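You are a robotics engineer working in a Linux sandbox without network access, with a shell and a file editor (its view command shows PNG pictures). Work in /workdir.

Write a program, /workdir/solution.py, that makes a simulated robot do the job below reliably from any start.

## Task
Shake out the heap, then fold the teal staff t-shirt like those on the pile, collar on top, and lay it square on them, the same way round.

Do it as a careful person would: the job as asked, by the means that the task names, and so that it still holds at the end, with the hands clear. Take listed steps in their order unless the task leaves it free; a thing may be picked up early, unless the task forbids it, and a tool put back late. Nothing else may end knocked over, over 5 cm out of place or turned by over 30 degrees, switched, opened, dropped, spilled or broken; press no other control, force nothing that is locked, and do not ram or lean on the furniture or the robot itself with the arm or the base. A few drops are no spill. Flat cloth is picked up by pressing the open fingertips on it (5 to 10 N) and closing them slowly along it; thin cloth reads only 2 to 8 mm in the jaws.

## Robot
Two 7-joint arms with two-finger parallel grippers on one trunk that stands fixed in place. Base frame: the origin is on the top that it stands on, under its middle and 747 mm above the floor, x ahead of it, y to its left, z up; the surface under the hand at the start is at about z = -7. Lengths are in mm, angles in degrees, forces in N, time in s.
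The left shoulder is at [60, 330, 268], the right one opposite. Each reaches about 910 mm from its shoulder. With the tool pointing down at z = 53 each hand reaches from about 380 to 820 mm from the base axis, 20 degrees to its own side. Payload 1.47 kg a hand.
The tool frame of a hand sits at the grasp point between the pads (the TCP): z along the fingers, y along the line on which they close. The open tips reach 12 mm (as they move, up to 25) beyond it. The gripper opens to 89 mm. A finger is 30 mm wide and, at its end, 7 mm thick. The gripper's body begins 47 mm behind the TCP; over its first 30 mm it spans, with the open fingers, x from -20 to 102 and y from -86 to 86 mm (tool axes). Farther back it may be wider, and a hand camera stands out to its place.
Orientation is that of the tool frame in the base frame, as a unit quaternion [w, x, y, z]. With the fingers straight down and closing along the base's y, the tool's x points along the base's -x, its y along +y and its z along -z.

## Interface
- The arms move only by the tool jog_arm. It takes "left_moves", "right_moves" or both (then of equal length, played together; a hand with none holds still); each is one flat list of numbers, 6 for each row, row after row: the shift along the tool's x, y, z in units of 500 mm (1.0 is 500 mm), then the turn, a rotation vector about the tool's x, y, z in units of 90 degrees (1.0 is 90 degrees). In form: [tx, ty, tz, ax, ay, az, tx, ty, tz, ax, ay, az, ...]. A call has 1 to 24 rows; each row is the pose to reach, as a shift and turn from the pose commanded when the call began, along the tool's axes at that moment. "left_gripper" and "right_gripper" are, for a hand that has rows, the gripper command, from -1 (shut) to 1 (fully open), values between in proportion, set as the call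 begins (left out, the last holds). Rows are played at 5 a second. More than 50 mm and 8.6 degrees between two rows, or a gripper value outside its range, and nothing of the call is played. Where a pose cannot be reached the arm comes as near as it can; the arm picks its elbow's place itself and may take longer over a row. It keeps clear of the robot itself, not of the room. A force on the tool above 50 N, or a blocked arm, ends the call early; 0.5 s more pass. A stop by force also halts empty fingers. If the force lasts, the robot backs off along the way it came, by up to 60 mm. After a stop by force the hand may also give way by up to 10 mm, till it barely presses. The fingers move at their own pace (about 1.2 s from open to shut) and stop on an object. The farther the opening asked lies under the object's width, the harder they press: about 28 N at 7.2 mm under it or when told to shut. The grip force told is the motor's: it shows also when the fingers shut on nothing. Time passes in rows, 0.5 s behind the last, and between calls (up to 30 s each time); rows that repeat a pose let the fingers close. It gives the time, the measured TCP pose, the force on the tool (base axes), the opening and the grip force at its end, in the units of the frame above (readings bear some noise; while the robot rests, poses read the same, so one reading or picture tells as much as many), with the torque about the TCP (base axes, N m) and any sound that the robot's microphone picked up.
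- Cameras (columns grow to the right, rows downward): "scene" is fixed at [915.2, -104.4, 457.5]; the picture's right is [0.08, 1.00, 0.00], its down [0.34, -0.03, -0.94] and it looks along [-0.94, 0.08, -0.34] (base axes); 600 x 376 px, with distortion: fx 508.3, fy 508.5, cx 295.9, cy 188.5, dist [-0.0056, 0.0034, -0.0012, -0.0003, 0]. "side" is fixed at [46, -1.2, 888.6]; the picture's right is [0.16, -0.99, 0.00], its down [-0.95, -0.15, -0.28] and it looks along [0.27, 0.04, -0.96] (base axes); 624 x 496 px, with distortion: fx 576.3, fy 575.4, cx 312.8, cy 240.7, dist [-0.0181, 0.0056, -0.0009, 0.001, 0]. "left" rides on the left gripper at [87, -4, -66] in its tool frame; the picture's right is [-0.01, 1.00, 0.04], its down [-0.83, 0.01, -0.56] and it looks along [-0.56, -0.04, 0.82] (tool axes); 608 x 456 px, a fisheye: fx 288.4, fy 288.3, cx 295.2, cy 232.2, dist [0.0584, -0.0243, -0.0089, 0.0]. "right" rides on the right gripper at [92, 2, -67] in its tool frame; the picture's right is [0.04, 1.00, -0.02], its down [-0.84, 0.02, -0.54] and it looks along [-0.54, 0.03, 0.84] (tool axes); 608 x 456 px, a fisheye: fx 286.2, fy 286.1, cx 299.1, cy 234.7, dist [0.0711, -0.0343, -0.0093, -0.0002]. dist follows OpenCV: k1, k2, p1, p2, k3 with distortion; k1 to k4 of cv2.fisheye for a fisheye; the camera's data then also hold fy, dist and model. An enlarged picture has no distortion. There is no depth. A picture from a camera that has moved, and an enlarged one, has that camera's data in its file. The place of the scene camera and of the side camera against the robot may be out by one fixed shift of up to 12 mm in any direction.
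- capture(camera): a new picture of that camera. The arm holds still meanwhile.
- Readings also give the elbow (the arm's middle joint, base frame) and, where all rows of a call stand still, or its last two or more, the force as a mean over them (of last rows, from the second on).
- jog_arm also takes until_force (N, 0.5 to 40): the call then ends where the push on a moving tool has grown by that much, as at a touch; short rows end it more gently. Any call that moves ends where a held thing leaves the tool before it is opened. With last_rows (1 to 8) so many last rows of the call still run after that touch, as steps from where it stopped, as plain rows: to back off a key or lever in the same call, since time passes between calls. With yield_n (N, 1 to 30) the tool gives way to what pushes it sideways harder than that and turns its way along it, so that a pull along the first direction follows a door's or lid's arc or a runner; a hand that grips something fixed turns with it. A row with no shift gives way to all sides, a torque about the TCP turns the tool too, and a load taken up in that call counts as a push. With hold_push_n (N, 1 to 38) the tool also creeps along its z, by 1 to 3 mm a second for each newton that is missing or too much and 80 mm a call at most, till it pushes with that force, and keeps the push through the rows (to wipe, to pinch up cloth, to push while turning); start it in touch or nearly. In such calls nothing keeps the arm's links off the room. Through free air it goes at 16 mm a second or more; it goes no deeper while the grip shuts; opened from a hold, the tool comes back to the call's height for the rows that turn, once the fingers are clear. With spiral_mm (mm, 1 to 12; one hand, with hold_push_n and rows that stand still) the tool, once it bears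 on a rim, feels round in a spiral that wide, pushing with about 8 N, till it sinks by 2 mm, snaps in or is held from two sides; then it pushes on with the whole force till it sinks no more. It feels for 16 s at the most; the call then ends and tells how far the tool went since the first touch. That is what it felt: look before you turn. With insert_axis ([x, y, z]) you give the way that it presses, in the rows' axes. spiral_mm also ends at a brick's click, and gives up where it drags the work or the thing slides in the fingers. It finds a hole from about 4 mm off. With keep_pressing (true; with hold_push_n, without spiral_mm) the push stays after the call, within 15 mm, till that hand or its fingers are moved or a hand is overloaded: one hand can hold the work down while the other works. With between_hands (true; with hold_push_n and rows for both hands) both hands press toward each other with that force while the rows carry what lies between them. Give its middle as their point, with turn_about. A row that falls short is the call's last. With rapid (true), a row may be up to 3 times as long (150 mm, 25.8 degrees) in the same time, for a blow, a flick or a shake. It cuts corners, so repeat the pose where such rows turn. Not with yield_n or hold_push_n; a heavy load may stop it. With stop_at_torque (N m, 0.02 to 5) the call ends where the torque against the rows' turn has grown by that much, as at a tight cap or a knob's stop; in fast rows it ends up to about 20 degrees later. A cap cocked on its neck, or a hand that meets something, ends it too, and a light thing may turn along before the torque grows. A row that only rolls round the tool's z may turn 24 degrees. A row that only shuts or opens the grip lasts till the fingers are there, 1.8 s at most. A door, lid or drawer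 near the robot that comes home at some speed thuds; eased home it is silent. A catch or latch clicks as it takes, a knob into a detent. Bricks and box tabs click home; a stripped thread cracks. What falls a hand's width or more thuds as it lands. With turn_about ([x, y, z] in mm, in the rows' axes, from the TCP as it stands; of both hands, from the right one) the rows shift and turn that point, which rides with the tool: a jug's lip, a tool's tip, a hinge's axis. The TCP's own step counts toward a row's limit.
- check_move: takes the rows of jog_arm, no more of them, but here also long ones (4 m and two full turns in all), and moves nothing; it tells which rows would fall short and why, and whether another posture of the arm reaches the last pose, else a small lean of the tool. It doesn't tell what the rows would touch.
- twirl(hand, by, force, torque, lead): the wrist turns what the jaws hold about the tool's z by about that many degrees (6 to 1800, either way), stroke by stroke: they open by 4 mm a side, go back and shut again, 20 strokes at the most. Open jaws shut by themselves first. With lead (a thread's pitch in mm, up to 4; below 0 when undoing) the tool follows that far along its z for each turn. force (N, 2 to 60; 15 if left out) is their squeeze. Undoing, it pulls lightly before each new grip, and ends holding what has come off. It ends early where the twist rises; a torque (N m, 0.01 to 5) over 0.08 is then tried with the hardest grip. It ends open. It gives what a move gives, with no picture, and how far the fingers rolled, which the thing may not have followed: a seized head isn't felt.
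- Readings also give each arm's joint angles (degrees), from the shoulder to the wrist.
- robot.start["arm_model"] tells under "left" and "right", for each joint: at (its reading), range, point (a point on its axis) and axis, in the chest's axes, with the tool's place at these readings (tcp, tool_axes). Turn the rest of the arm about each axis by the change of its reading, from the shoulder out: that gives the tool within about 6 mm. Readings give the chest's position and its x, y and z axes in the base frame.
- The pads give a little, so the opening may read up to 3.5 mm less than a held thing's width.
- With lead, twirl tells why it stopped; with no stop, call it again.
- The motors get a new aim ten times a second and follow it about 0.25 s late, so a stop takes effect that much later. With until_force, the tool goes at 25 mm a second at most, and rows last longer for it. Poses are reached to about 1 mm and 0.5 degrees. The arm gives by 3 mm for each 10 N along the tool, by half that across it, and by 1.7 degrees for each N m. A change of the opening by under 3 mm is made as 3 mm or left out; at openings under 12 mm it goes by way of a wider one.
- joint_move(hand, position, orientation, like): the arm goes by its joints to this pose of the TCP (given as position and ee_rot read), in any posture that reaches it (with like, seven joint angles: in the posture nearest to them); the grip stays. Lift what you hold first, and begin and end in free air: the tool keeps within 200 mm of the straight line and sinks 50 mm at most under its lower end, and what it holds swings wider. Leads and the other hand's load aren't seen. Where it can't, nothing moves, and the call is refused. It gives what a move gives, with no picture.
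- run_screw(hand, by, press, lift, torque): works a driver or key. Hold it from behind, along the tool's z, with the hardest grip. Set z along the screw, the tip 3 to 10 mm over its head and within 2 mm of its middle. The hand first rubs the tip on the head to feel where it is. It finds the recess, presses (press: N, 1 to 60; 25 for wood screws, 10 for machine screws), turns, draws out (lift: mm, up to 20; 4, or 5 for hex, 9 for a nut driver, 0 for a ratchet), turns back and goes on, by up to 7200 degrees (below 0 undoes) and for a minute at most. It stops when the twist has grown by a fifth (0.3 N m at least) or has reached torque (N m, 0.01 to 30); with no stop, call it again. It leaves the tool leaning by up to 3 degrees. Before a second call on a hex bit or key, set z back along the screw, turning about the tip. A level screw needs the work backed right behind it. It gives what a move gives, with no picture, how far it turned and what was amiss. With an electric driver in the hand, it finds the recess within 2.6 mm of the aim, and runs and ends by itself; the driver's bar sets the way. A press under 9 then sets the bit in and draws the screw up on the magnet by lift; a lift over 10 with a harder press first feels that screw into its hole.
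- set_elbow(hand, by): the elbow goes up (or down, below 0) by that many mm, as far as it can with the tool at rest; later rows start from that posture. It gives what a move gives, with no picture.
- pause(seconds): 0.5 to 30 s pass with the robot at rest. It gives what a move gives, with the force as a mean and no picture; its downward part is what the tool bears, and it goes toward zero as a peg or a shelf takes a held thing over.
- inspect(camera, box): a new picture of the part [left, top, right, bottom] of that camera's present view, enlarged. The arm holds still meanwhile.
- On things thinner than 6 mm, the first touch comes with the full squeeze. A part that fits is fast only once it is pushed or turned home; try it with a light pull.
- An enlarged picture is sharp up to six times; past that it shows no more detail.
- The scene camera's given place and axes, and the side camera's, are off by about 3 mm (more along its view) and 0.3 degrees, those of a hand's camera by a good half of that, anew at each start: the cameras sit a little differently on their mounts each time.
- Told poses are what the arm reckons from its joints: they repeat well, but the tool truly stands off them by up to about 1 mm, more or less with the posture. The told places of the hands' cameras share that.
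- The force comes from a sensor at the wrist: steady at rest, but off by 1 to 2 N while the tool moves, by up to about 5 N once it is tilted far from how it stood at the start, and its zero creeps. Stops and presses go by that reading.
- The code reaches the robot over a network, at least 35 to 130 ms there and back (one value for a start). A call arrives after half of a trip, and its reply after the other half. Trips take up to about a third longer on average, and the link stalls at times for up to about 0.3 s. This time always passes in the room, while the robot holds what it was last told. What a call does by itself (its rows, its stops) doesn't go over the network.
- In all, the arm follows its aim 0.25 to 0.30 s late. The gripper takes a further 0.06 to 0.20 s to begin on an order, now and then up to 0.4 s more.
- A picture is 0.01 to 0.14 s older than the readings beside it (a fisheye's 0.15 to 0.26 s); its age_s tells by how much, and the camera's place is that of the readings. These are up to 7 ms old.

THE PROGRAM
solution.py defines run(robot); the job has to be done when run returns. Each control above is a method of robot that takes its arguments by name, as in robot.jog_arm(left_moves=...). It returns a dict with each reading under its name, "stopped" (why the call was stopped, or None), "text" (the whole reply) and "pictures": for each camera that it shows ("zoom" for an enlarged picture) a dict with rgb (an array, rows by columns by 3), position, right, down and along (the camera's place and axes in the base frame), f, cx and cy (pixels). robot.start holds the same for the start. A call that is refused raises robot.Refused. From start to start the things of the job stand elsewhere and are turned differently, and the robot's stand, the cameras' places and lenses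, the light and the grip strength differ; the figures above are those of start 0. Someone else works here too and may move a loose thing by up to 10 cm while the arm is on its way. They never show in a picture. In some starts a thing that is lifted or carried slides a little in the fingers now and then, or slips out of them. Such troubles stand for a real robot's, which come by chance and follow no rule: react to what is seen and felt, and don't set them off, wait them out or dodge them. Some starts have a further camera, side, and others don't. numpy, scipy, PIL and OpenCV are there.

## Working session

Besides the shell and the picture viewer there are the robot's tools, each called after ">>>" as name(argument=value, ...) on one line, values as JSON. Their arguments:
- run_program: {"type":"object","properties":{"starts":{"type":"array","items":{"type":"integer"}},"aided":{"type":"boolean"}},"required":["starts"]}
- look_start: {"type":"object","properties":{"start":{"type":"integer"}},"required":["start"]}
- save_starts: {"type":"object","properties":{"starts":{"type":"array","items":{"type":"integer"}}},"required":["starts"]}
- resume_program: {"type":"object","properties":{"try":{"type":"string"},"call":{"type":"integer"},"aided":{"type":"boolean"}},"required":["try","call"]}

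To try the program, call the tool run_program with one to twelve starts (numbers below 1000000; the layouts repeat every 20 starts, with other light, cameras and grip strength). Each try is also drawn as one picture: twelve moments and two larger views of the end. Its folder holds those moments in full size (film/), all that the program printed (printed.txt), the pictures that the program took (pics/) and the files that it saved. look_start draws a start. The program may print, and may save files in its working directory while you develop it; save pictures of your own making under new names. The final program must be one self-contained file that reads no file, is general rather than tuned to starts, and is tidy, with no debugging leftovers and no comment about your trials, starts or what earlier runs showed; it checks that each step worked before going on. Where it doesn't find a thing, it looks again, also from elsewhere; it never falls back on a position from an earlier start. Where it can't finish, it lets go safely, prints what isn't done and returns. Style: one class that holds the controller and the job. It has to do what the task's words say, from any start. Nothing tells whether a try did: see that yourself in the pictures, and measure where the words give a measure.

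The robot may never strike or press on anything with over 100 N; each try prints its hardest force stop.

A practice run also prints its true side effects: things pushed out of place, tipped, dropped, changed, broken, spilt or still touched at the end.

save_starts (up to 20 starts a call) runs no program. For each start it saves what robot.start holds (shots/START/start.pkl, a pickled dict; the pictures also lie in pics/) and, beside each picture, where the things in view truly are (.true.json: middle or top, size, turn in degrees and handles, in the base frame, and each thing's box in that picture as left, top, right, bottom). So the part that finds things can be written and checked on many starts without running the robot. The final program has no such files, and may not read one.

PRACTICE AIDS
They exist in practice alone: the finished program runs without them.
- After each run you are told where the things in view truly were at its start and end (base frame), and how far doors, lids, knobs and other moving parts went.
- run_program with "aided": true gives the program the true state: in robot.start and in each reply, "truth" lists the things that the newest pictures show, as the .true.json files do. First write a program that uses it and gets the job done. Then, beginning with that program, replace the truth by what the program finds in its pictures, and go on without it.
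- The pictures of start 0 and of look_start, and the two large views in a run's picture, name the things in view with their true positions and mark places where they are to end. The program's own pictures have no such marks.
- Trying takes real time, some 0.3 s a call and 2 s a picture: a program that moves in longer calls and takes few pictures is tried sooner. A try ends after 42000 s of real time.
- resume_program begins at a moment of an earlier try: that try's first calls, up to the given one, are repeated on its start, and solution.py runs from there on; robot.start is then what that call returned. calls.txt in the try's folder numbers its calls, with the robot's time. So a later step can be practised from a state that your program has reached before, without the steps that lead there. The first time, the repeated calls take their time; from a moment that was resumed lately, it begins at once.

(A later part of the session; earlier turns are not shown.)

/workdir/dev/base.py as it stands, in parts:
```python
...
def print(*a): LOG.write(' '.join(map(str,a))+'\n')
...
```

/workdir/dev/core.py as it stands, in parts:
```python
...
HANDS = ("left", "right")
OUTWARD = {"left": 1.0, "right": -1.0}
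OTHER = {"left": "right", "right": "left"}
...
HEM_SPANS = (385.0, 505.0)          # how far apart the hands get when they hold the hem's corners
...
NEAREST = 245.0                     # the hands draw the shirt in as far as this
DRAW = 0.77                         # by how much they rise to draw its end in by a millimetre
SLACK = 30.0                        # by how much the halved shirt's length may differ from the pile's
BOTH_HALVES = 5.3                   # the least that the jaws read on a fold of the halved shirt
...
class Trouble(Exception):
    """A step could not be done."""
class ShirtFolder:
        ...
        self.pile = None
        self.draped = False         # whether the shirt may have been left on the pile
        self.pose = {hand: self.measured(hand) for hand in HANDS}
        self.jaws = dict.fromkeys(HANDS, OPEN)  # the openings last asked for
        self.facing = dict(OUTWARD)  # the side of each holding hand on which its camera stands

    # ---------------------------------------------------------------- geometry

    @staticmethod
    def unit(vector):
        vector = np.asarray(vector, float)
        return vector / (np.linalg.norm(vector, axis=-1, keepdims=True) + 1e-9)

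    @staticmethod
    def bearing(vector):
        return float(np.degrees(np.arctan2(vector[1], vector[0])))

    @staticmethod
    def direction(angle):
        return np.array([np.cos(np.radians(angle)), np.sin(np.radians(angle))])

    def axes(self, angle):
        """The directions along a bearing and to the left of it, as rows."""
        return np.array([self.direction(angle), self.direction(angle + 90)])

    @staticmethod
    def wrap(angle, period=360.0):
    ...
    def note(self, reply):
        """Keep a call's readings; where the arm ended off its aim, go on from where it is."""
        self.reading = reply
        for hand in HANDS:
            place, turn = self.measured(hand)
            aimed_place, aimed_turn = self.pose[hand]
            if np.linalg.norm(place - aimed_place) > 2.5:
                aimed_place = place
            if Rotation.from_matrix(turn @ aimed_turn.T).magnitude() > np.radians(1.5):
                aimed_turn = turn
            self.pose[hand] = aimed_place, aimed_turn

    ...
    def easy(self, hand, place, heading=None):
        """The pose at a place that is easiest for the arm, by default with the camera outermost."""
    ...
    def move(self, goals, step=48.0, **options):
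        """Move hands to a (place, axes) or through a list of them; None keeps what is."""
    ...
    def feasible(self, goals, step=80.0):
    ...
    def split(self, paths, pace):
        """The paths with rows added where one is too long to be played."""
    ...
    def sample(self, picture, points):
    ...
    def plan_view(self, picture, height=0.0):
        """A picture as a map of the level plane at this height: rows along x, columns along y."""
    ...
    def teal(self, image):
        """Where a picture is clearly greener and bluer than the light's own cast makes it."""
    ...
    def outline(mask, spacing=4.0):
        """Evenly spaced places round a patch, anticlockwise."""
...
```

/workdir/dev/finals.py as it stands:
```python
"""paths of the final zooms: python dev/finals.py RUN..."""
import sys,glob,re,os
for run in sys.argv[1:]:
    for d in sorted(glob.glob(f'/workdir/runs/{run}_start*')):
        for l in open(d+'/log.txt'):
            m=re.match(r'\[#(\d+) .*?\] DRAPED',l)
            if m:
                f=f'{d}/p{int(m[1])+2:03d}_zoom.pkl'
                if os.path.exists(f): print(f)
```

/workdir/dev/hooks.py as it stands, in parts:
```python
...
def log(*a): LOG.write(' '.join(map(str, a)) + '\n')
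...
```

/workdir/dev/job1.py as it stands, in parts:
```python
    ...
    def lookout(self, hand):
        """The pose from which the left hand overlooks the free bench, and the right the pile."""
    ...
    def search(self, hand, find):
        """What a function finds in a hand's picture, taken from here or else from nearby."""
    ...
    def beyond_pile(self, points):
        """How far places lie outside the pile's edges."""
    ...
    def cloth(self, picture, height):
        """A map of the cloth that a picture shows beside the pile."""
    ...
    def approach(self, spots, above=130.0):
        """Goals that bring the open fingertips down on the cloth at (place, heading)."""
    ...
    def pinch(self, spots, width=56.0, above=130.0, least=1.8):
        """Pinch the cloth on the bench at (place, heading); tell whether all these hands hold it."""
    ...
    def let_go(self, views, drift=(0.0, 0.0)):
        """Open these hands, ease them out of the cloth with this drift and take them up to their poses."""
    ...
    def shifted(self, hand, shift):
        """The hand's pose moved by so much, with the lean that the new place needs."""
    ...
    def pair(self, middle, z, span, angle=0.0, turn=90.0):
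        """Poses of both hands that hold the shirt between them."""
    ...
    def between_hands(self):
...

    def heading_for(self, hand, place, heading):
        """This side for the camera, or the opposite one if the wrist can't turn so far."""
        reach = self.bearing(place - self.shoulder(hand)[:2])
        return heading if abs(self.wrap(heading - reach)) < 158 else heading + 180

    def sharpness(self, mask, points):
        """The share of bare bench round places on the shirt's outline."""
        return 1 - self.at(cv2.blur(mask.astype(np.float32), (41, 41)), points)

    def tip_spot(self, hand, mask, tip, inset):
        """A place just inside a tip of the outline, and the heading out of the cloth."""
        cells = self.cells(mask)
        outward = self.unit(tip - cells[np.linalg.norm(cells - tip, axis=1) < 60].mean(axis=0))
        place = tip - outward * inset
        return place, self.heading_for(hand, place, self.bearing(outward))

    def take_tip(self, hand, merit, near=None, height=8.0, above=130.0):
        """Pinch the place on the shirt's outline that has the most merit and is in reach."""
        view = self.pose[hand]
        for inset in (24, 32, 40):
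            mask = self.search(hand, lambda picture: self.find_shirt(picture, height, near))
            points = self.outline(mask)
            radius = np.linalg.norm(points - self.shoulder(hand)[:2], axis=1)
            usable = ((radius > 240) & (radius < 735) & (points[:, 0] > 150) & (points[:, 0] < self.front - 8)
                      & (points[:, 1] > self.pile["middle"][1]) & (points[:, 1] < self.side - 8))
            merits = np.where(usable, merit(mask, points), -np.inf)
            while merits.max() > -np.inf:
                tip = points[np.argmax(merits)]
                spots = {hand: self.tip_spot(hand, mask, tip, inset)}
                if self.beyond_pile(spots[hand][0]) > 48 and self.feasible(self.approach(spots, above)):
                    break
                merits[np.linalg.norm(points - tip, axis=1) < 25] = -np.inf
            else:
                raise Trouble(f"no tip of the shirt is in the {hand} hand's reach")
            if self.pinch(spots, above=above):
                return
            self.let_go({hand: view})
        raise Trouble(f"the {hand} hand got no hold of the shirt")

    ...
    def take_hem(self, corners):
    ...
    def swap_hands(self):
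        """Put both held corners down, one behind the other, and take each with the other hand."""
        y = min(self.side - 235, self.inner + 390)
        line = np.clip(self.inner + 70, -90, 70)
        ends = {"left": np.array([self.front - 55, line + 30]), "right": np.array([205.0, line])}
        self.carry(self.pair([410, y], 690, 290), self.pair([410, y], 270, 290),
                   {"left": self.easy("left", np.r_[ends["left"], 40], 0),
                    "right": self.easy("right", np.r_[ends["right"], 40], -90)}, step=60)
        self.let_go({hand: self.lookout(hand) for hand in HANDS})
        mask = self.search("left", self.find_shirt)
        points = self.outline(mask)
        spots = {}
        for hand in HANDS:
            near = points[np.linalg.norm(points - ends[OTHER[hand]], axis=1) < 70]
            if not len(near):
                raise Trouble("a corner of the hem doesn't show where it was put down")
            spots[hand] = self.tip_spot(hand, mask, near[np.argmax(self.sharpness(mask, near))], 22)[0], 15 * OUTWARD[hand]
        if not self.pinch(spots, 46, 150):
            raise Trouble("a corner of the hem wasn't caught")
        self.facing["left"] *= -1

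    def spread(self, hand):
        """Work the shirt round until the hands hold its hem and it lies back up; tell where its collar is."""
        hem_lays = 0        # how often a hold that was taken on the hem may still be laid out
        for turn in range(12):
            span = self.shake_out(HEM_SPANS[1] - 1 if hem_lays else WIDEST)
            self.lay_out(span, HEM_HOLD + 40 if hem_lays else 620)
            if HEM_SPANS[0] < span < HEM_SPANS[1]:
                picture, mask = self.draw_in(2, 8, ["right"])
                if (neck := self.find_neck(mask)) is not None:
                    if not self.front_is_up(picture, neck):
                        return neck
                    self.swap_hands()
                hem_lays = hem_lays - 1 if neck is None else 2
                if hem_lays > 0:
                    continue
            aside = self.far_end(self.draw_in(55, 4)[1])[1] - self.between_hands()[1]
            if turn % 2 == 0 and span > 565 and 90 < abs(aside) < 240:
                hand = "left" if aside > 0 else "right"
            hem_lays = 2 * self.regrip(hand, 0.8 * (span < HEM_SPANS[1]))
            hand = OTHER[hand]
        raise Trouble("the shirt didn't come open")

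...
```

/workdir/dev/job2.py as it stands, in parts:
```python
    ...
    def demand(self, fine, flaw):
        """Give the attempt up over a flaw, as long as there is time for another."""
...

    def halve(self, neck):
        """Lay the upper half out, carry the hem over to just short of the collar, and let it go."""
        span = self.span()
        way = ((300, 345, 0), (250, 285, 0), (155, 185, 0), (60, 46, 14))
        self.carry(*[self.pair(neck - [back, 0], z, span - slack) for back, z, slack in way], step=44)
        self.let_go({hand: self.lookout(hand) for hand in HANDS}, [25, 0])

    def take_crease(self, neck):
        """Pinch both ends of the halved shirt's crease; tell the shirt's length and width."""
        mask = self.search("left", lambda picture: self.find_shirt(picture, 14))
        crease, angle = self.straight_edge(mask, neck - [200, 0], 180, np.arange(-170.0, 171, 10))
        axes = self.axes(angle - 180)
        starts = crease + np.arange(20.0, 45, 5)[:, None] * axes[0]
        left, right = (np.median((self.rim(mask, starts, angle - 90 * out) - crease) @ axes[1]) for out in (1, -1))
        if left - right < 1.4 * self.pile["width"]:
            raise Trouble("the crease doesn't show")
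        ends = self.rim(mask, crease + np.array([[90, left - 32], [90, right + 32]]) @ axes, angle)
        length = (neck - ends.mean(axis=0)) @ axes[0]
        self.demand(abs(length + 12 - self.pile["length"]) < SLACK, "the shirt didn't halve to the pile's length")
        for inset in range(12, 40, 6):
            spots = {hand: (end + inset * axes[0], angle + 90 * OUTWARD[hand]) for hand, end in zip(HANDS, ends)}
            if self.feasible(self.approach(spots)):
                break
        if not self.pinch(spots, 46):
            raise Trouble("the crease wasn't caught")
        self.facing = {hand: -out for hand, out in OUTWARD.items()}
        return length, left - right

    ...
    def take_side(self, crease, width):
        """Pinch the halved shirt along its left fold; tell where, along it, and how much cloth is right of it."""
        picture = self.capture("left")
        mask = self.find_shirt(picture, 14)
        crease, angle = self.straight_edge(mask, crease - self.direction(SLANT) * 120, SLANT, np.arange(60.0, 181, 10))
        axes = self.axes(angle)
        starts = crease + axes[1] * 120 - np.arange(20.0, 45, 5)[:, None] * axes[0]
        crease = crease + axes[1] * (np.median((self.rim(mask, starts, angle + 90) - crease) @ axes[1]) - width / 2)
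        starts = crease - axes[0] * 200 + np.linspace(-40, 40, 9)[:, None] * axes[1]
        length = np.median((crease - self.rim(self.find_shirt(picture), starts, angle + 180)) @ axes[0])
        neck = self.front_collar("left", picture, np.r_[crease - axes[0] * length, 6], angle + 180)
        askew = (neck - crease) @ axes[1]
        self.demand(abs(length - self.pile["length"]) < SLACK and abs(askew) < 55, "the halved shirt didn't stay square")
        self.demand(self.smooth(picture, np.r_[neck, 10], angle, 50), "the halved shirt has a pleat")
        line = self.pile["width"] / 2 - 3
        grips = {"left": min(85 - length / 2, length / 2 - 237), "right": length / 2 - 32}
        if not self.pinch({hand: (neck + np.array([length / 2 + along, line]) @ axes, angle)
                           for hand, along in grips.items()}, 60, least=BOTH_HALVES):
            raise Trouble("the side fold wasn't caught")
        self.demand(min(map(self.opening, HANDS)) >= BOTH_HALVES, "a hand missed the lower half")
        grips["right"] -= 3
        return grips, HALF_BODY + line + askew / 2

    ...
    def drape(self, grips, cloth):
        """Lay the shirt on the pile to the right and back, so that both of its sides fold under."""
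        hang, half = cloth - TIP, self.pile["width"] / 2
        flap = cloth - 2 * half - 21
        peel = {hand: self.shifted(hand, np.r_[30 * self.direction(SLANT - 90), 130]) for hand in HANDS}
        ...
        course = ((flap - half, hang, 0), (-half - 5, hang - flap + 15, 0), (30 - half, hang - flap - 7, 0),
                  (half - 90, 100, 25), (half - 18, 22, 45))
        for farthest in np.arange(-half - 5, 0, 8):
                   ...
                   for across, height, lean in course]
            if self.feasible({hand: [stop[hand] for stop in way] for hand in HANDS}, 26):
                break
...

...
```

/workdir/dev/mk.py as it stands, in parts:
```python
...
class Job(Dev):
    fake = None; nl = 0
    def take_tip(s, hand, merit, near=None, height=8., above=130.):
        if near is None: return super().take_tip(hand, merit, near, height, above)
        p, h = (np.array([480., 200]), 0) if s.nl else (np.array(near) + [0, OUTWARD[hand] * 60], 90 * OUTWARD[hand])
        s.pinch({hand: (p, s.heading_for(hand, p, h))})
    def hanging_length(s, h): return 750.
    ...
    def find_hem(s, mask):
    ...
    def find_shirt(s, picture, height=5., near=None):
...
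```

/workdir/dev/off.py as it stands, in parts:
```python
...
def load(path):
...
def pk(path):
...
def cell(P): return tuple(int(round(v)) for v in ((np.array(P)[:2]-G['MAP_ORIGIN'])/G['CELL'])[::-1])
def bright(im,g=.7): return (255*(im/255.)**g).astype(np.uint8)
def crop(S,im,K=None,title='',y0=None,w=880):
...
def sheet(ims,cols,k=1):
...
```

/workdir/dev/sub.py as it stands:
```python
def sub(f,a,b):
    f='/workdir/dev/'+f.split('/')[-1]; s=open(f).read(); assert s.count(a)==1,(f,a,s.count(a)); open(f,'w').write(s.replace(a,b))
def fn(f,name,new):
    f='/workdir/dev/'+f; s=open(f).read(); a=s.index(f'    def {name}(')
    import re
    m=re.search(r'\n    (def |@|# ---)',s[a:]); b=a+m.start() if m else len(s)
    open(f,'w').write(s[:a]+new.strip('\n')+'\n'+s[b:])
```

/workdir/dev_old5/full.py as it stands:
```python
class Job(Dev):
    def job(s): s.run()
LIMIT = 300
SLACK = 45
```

View /workdir/v/a.jpg

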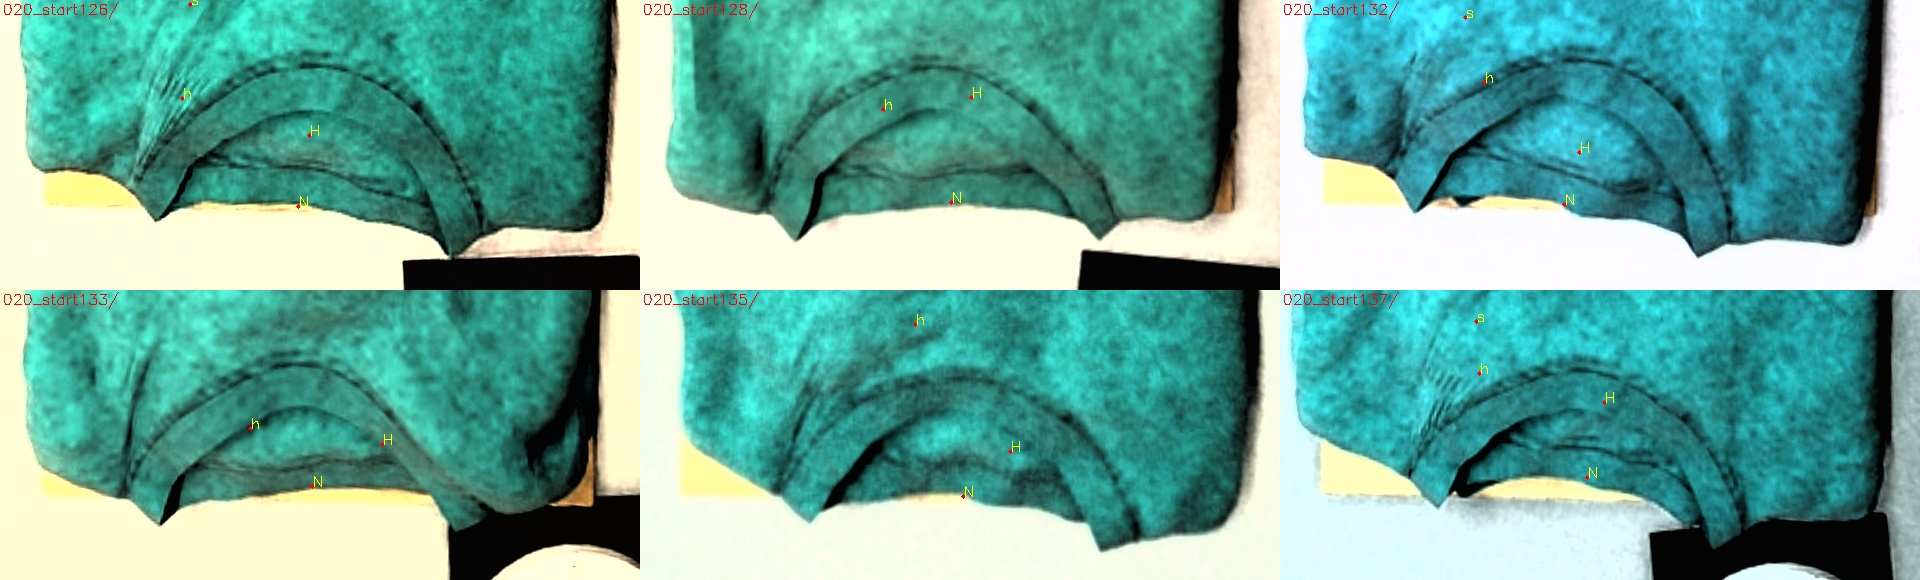

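View /workdir/runs/020_start126/film.png

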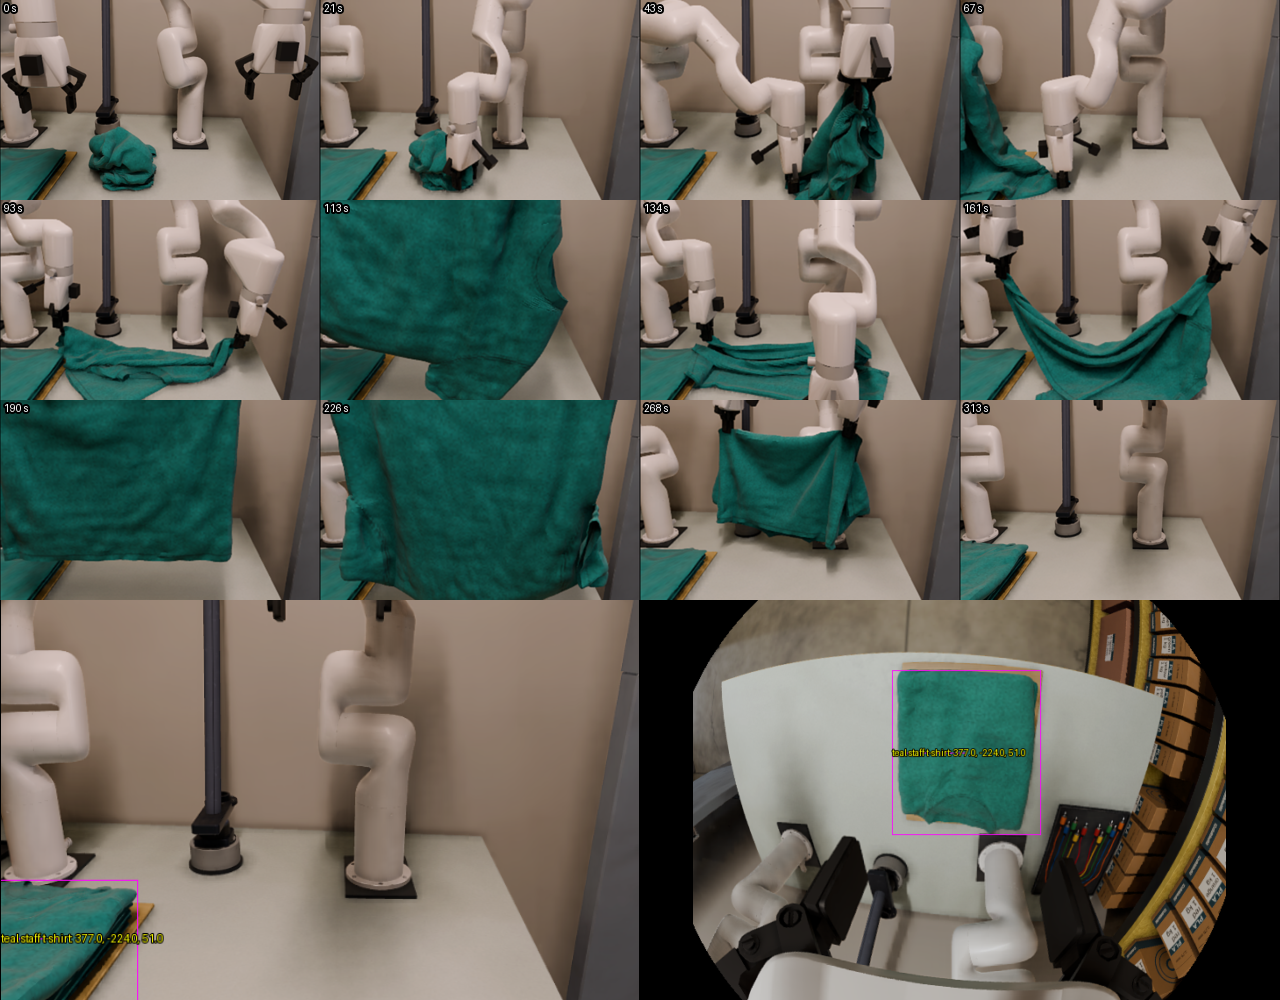

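```bash
cd /workdir && ls runs/020_start126 | grep -v pkl; ls runs/020_start126/pics | tail -5; python - <<'EOF'
import json,glob
for f in glob.glob('/workdir/shots/6/pics/*right.true.json'):
    for t in json.load(open(f))['things']:
        if 'shirt' in t['name']: print(t)
EOF
cat > dev/ext.py <<'EOF'
"""extents of finished folds against the pile's (same picture plane): python dev/ext.py RUN..."""
import subprocess
from off import *
for f in subprocess.getoutput('python /workdir/dev/finals.py '+' '.join(sys.argv[1:])).split():
    S,p,K=pk(f); P=S.pile; ax=S.axes(P['angle']); _,p0,_=pk(sorted(glob.glob(os.path.dirname(f)+'/p*_right.pkl'))[1])
    u,v=np.meshgrid(np.arange(235,-235,-1.),np.arange(175,-190,-1.),indexing='ij'); X=P['middle']+np.dstack([u,v])@ax
    def e(p,z):
        m=S.teal(S.sample(p,np.dstack([X,u*0+z])))>0; return np.array([u[m].max(),u[m].min(),v[m].max(),v[m].min()])
    a,b=e(p0,35),e(p,48); print(f[14:27],'pile far,near,left,right',a,'fold minus pile',b-a)
EOF
python dev/ext.py 015 016 018 020
```

```text
calls.txt
film
film.png
log.txt
pics
printed.txt
solution.py
191_zoom.png
192_right.json
192_right.png
193_zoom.json
193_zoom.png
{'name': 'teal staff t-shirt', 'centre': [288.0, 114.0, 37.0], 'corners': [[365.0, 199.0, -3.0], [148.0, 190.0, 1.0], [209.0, 11.0, 4.0], [358.0, 46.0, 55.0]], 'top_z': 138.0, 'own_corners': [[286.0, 208.0, -3.0], [305.0, 102.0, -5.0], [168.0, 203.0, 5.0], [352.0, 178.0, -5.0]], 'lies_open': 0.12, 'neck': [249.0, 7.0, -2.0], 'box': [297, -8, 463, 162]}
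{'name': 'folded teal t-shirt', 'centre': [362.0, -224.0, 30.0], 'corners': [[547.0, -92.0, 28.0], [207.0, -105.0, 32.0], [226.0, -364.0, 38.0], [542.0, -341.0, 30.0]], 'top_z': 40.0, 'box': [60, 15, 249, 235]}
{'name': 'folded teal t-shirt', 'centre': [368.0, -230.0, 11.0], 'corners': [[558.0, -108.0, 11.0], [220.0, -104.0, 15.0], [227.0, -363.0, 19.0], [516.0, -377.0, 19.0]], 'top_z': 21.0, 'box': [231, 50, 241, 105]}
{'name': 'shirt board', 'centre': [367.0, -228.0, -2.0], 'size': [300.0, 390.0, 8.0], 'yaw': 88.0, 'tilt': 0, 'foot_top_z': [-6.0, 2.0], 'box': [57, 5, 258, 240]}
015_start64/p pile far,near,left,right [ 168. -179.  139. -139.] fold minus pile [ 1. -4. 10. -3.]
015_start71/p pile far,near,left,right [ 171. -181.  141. -141.] fold minus pile [-1. -2.  6. -8.]
016_start83/p pile far,near,left,right [ 169. -179.  139. -140.] fold minus pile [-1. -6.  8. -7.]
016_start98/p pile far,near,left,right [ 169. -180.  140. -139.] fold minus pile [ 4.  4.  3. -2.]
018_start100/ pile far,near,left,right [ 169. -185.  175. -140.] fold minus pile [ 12.  -7. -30. -11.]
018_start101/ pile far,near,left,right [ 169. -179.  140. -140.] fold minus pile [ 15. -55.   6. -49.]
018_start103/ pile far,near,left,right [ 169. -181.  139. -140.] fold minus pile [58.  7.  1. -1.]
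018_start109/ pile far,near,left,right [ 168. -234.  139. -189.] fold minus pile [ 0.  0. 15.  0.]
018_start110/ pile far,near,left,right [ 169. -179.  139. -140.] fold minus pile [  1. -12.  10.  -7.]
020_start122/ pile far,near,left,right [ 171. -181.  140. -142.] fold minus pile [ 1. -5.  8. -4.]
020_start125/ pile far,near,left,right [ 170. -181.  140. -141.] fold minus pile [23. -2.  6. -8.]
020_start126/ pile far,near,left,right [ 170. -180.  140. -140.] fold minus pile [  1. -19.  11.  -5.]
020_start127/ pile far,near,left,right [ 170. -181.  140. -141.] fold minus pile [ 9.  7. 11.  1.]
020_start128/ pile far,near,left,right [ 169. -179.  139. -139.] fold minus pile [  6. -11.   8.   2.]
020_start132/ pile far,near,left,right [ 170. -181.  141. -141.] fold minus pile [ 13. -17.   8.   2.]
020_start133/ pile far,near,left,right [ 169. -181.  140. -141.] fold minus pile [  0. -11.   9.   3.]
020_start135/ pile far,near,left,right [ 169. -180.  139. -140.] fold minus pile [  8. -20.  10.  -6.]
020_start136/ pile far,near,left,right [ 170. -234.  141. -189.] fold minus pile [30.  0. 34.  0.]
020_start137/ pile far,near,left,right [ 170. -180.  140. -141.] fold minus pile [ 10. -20.  15.  -2.]
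```

```bash
cd /workdir && rm -rf dev_old7 && mkdir dev_old7 && cp dev/core.py dev/job1.py dev/job2.py dev/hooks.py dev_old7/ && cat > /tmp/ed4.py <<'EOF'
import sys; sys.path.insert(0,'/workdir/dev')
from sub import *
fn('job2.py','halve','''
    def halve(self, neck):
        """Lay the upper half out, carry the hem over to just short of the collar, and let it go."""
        span = self.span()
        for farthest in np.linspace(min(375, neck[0] - 200), neck[0] - NEAREST, 3):
            course = ((farthest, 680 - farthest, 0), (300, 345, 0), (250, 290, 0), (150, 185, 0), (38, 46, 14))
            way = [self.pair(neck - [back, 0], z, span - slack) for back, z, slack in course]
            if self.feasible(self.by_hand(way), 44):
                break
        self.carry(*way, step=44)
        self.let_go({hand: self.lookout(hand) for hand in HANDS}, [25, 0])
''')
sub('job2.py','self.feasible({hand: [stop[hand] for stop in way] for hand in HANDS}, 26)','self.feasible(self.by_hand(way), 26)')
fn('job1.py','carry','''
    @staticmethod
    def by_hand(stops):
        return {hand: [stop[hand] for stop in stops] for hand in HANDS}

    def carry(self, *stops, **options):
        """Take the shirt through these poses of both hands."""
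        self.move(self.by_hand(stops), **options)
        if not all(map(self.holds, HANDS)):
            raise Trouble("the shirt slipped out of a hand")
''')
sub('job2.py','abs(length + 12 - self.pile["length"])','abs(length + 20 - self.pile["length"])')
sub('job2.py','''        self.demand(abs(length - self.pile["length"]) < SLACK and abs(askew) < 55, "the halved shirt didn't stay square")
''','''        self.demand(abs(length + 14 - self.pile["length"]) < SLACK and abs(askew) < 55,
                    "the halved shirt didn't stay square")
''')
sub('core.py','SLACK = 30.0 ','SLACK = 26.0 ')
sub('job2.py','grips["right"] -= 3','grips["left"] += 3')
sub('job2.py','2 * half - 21','2 * half - 15')
sub('job2.py','(half - 18, 22, 45)','(half - 23, 22, 45)')
sub('job2.py','(half - 90, 100, 25)','(half - 95, 100, 25)')
sub('job1.py','''        for hand in HANDS:
            near = points''','''        for hand, out in OUTWARD.items():
            near = points''')
sub('job1.py','self.tip_spot(hand, mask, near[np.argmax(self.sharpness(mask, near))], 22)[0], 15 * OUTWARD[hand]','self.tip_spot(mask, near[np.argmin(near @ [out, 1])], 16)[0], 15 * out')
s=open('/workdir/dev/job1.py').read(); a=s.index('    def heading_for'); b=s.index('    def sharpness'); open('/workdir/dev/job1.py','w').write(s[:a]+s[b:])
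fn('job1.py','tip_spot','''
    def tip_spot(self, mask, tip, inset):
        """A place just inside a tip of the outline, and the heading out of the cloth."""
        cells = self.cells(mask)
        outward = self.unit(tip - cells[np.linalg.norm(cells - tip, axis=1) < 60].mean(axis=0))
        return tip - outward * inset, self.bearing(outward)

    def best_spot(self, hand, mask, merit, inset, above):
        """The (place, heading) at the shirt's outline that has the most merit and is in reach."""
        points, shoulder = self.outline(mask), self.shoulder(hand)[:2]
        radius = np.linalg.norm(points - shoulder, axis=1)
        usable = ((radius > 240) & (radius < 735) & (points[:, 0] > 150) & (points[:, 0] < self.front - 8)
                  & (points[:, 1] > self.pile["middle"][1]) & (points[:, 1] < self.side - 8))
        merits = np.where(usable, merit(mask, points), -np.inf)
        while merits.max() > -np.inf:
            tip = points[np.argmax(merits)]
            place, outward = self.tip_spot(mask, tip, inset)
            for heading in (outward, outward + 180):
                if (self.beyond_pile(place) > 48 and abs(self.wrap(heading - self.bearing(place - shoulder))) < 158
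                        and self.feasible(self.approach({hand: (place, heading)}, above))):
                    return place, heading
            merits[np.linalg.norm(points - tip, axis=1) < 25] = -np.inf
        raise Trouble(f"no tip of the shirt is in the {hand} hand's reach")
''')
fn('job1.py','take_tip','''
    def take_tip(self, hand, merit, near=None, height=8.0, above=130.0):
        """Look at the shirt and pinch its best tip; after a miss, look again."""
        view = self.pose[hand]
        for inset in (24, 32, 40):
            mask = self.search(hand, lambda picture: self.find_shirt(picture, height, near))
            if self.pinch({hand: self.best_spot(hand, mask, merit, inset, above)}, above=above):
                return
            self.let_go({hand: view})
        raise Trouble(f"the {hand} hand got no hold of the shirt")
''')
sub('job1.py','2 * self.regrip(hand, 0.8 * (span < HEM_SPANS[1]))','2 * self.regrip(hand, span < HEM_SPANS[1])')
fn('job1.py','regrip','''
    def regrip(self, hand, both):
        """Take the laid shirt's hem if that lies farthest, and tell so; else take a far tip in this hand, or both."""
        y, other = self.between_hands()[1], OTHER[hand]
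        views = {"left": self.lookout("left"), "right": self.easy("right", [440, 50, 450], 0)}
        self.carry(self.pair([NEAREST, y], 110, max(self.span() - 20, 260)))
        self.let_go({hand: views[hand]})
        hem = self.find_hem(self.search(hand, lambda picture: self.find_shirt(picture, near=[400, y])))
        if hem is not None:
            self.let_go({other: self.shifted(other, [120, 0, 90])})
            self.take_hem(hem)
            return True
        self.take_far_tip(hand, y, 0.8 * both)
        if both:
            self.let_go({other: views[other]})
            self.take_far_tip(other, y, 0.8)
        return False

    def take_far_tip(self, hand, y, sideways):
        """Pinch a tip that lies far from the robot, out to this hand's side and clear of the other hand."""
        def merit(mask, points):
            crowded = np.linalg.norm(points - self.pose[OTHER[hand]][0][:2], axis=1) < 265
            return points @ [1, sideways * OUTWARD[hand]] + 300 * self.sharpness(mask, points) - 1000 * crowded

        self.take_tip(hand, merit, [400, y])
''')
sub('mk.py',"s.pinch({hand: (p, s.heading_for(hand, p, h))})","s.pinch({hand: (p, h if abs(s.wrap(h - s.bearing(p - s.shoulder(hand)[:2]))) < 158 else h + 180)})")
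EOF
python /tmp/ed4.py; sh dev/b.sh full; cat > /tmp/t11.py <<'EOF'
import sys; sys.path.insert(0,'/workdir/dev')
from drawn import *
ims=[]
for run in ('016','018','020'):
  for d in sorted(glob.glob(f'/workdir/runs/{run}_start*')):
    P={int(os.path.basename(f)[1:4]):f for f in glob.glob(d+'/p*.pkl') if 'zoom' not in f and 'scene' not in f}
    for l in open(d+'/log.txt'):
        m=re.match(r'\[#(\d+) .*?\] (\w+) (\S+)',l)
        if not m: continue
        if m[2]=='stretched': sp=int(m[3])
        if m[2]=='LAID' and m[3]=='False' and sp<505:
            k=max(i for i in P if i<=int(m[1])); S,p,K=pk(P[k]); mask=S.find_shirt(p,8); pts=S.outline(mask); im=bright(S.plan_view(p,5))
            for out in (1,-1):
                t=pts[np.argmax(pts@[1,.8*out]+300*S.sharpness(mask,pts))]; cv2.circle(im,cell(t),5,(255,0,255),2)
            ims.append(crop(S,im,K,f'{d[-3:]} #{k} {sp}'))
sheet(ims,6,.7)
EOF
python /tmp/t11.py
```

```text
(no output)
```

View /workdir/v/a.jpg

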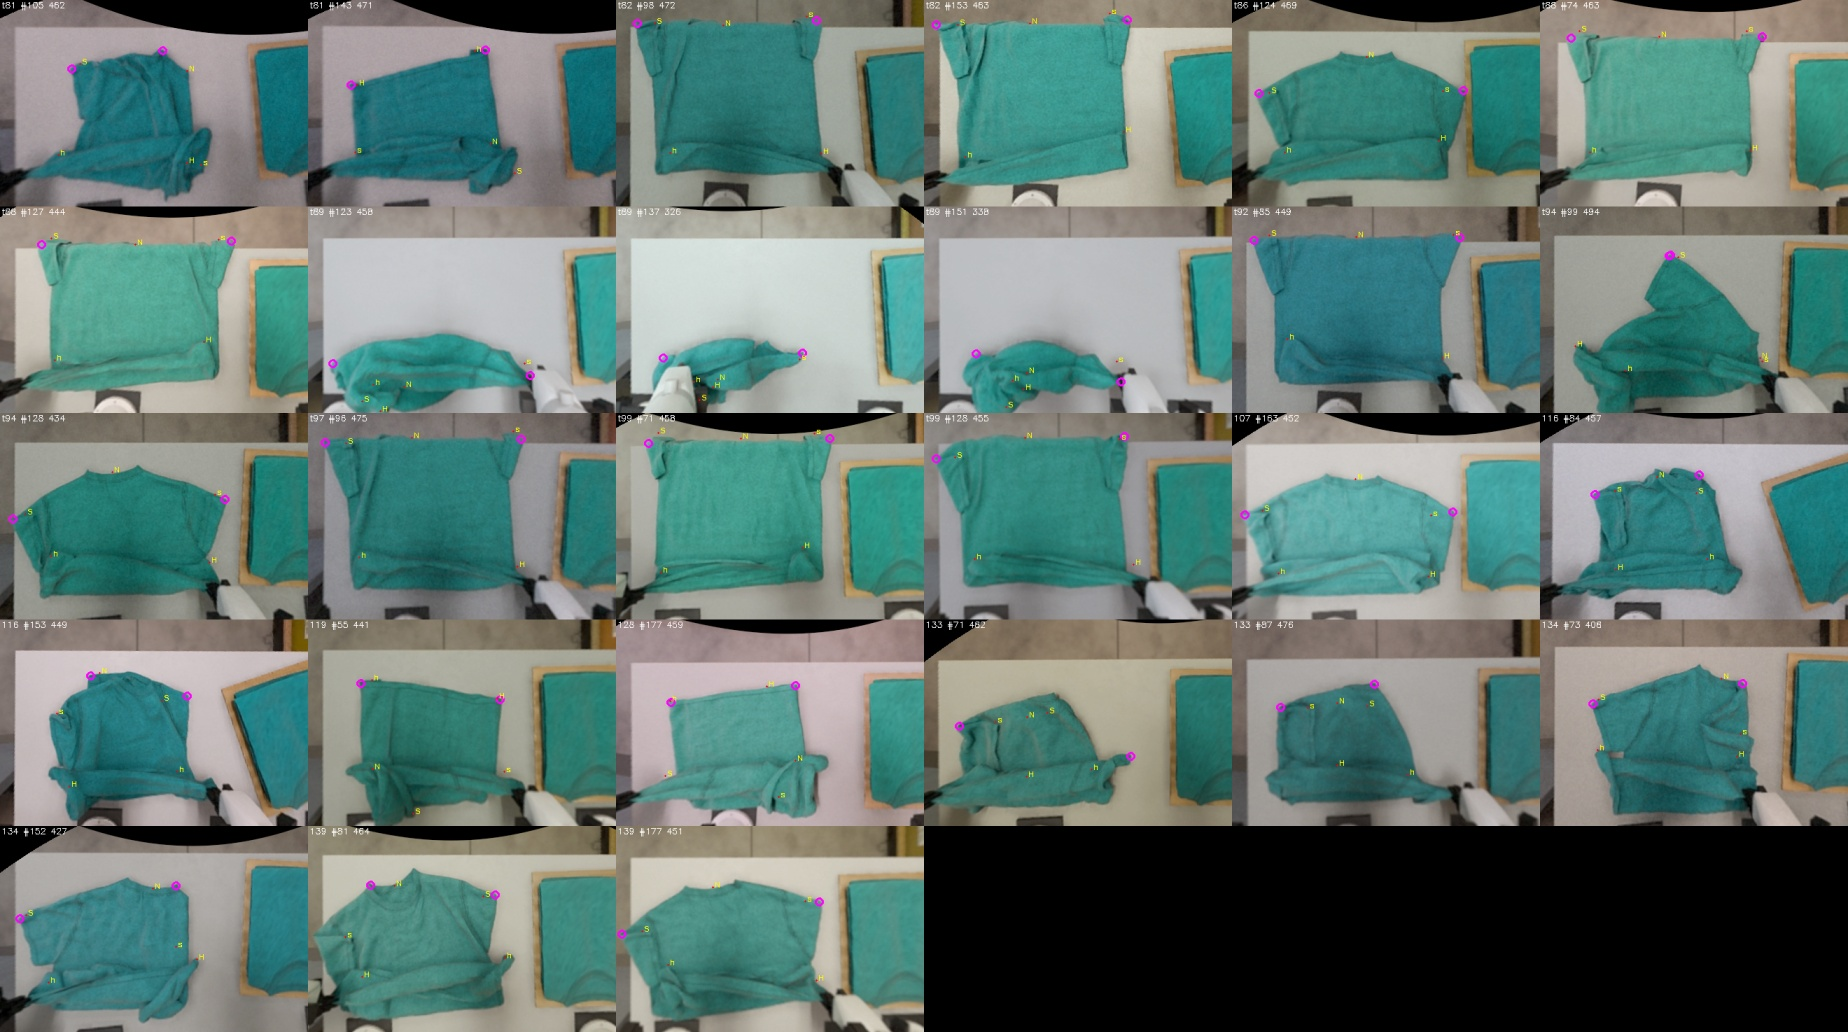

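```bash
cd /workdir && wc -l dev/*.py && cat dev/b.sh dev/m.sh dev/full.py
```

```text
    90 dev/base.py
    44 dev/cam.py
   569 dev/core.py
    17 dev/drawn.py
    16 dev/e1.py
    15 dev/e10.py
    11 dev/e11.py
    13 dev/e2.py
    44 dev/e3.py
    25 dev/e4.py
    45 dev/e5.py
   115 dev/e6.py
    62 dev/e7.py
    10 dev/e8.py
    18 dev/e9.py
     9 dev/ext.py
    14 dev/fin.py
     9 dev/finals.py
    10 dev/full.py
    20 dev/hemtest.py
    86 dev/hooks.py
     9 dev/ht.py
   446 dev/job1.py
   201 dev/job2.py
    24 dev/kin.py
    14 dev/laydata.py
    19 dev/lays.py
    35 dev/mk.py
    16 dev/mk2.py
    33 dev/mk3.py
    68 dev/mock.py
    12 dev/mont.py
    26 dev/off.py
     6 dev/pv.py
     7 dev/raw.py
    11 dev/sm.py
     1 dev/starts.py
     7 dev/sub.py
     8 dev/wall.py
    13 dev/why.py
  2198 total
cd /workdir; cat dev/core.py dev/job1.py dev/job2.py dev/hooks.py dev/$1.py dev/starts.py > solution.py
cd /workdir; export OMP_NUM_THREADS=1 OPENBLAS_NUM_THREADS=1; sed 's#/tmp/mock#/tmp/mock2#g' dev/mock.py > /tmp/mock2.py
python dev/mock.py $(seq 0 9) > /tmp/m1 & python /tmp/mock2.py $(seq 10 19) > /tmp/m2; wait; cat /tmp/m1 /tmp/m2
class Job(Dev):
    def job(s): s.run()
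    def demand(s, fine, flaw):
        if not fine: s.say('FLAW ' + flaw)
    def check_fold(s):
        super().check_fold()
        if s.reading['time'] < LIMIT - 50: raise Trouble('forced')
    def take_from_pile(s):
        r = super().take_from_pile(); s.say(f'FROMPILE {r}'); return r
LIMIT = 340
```

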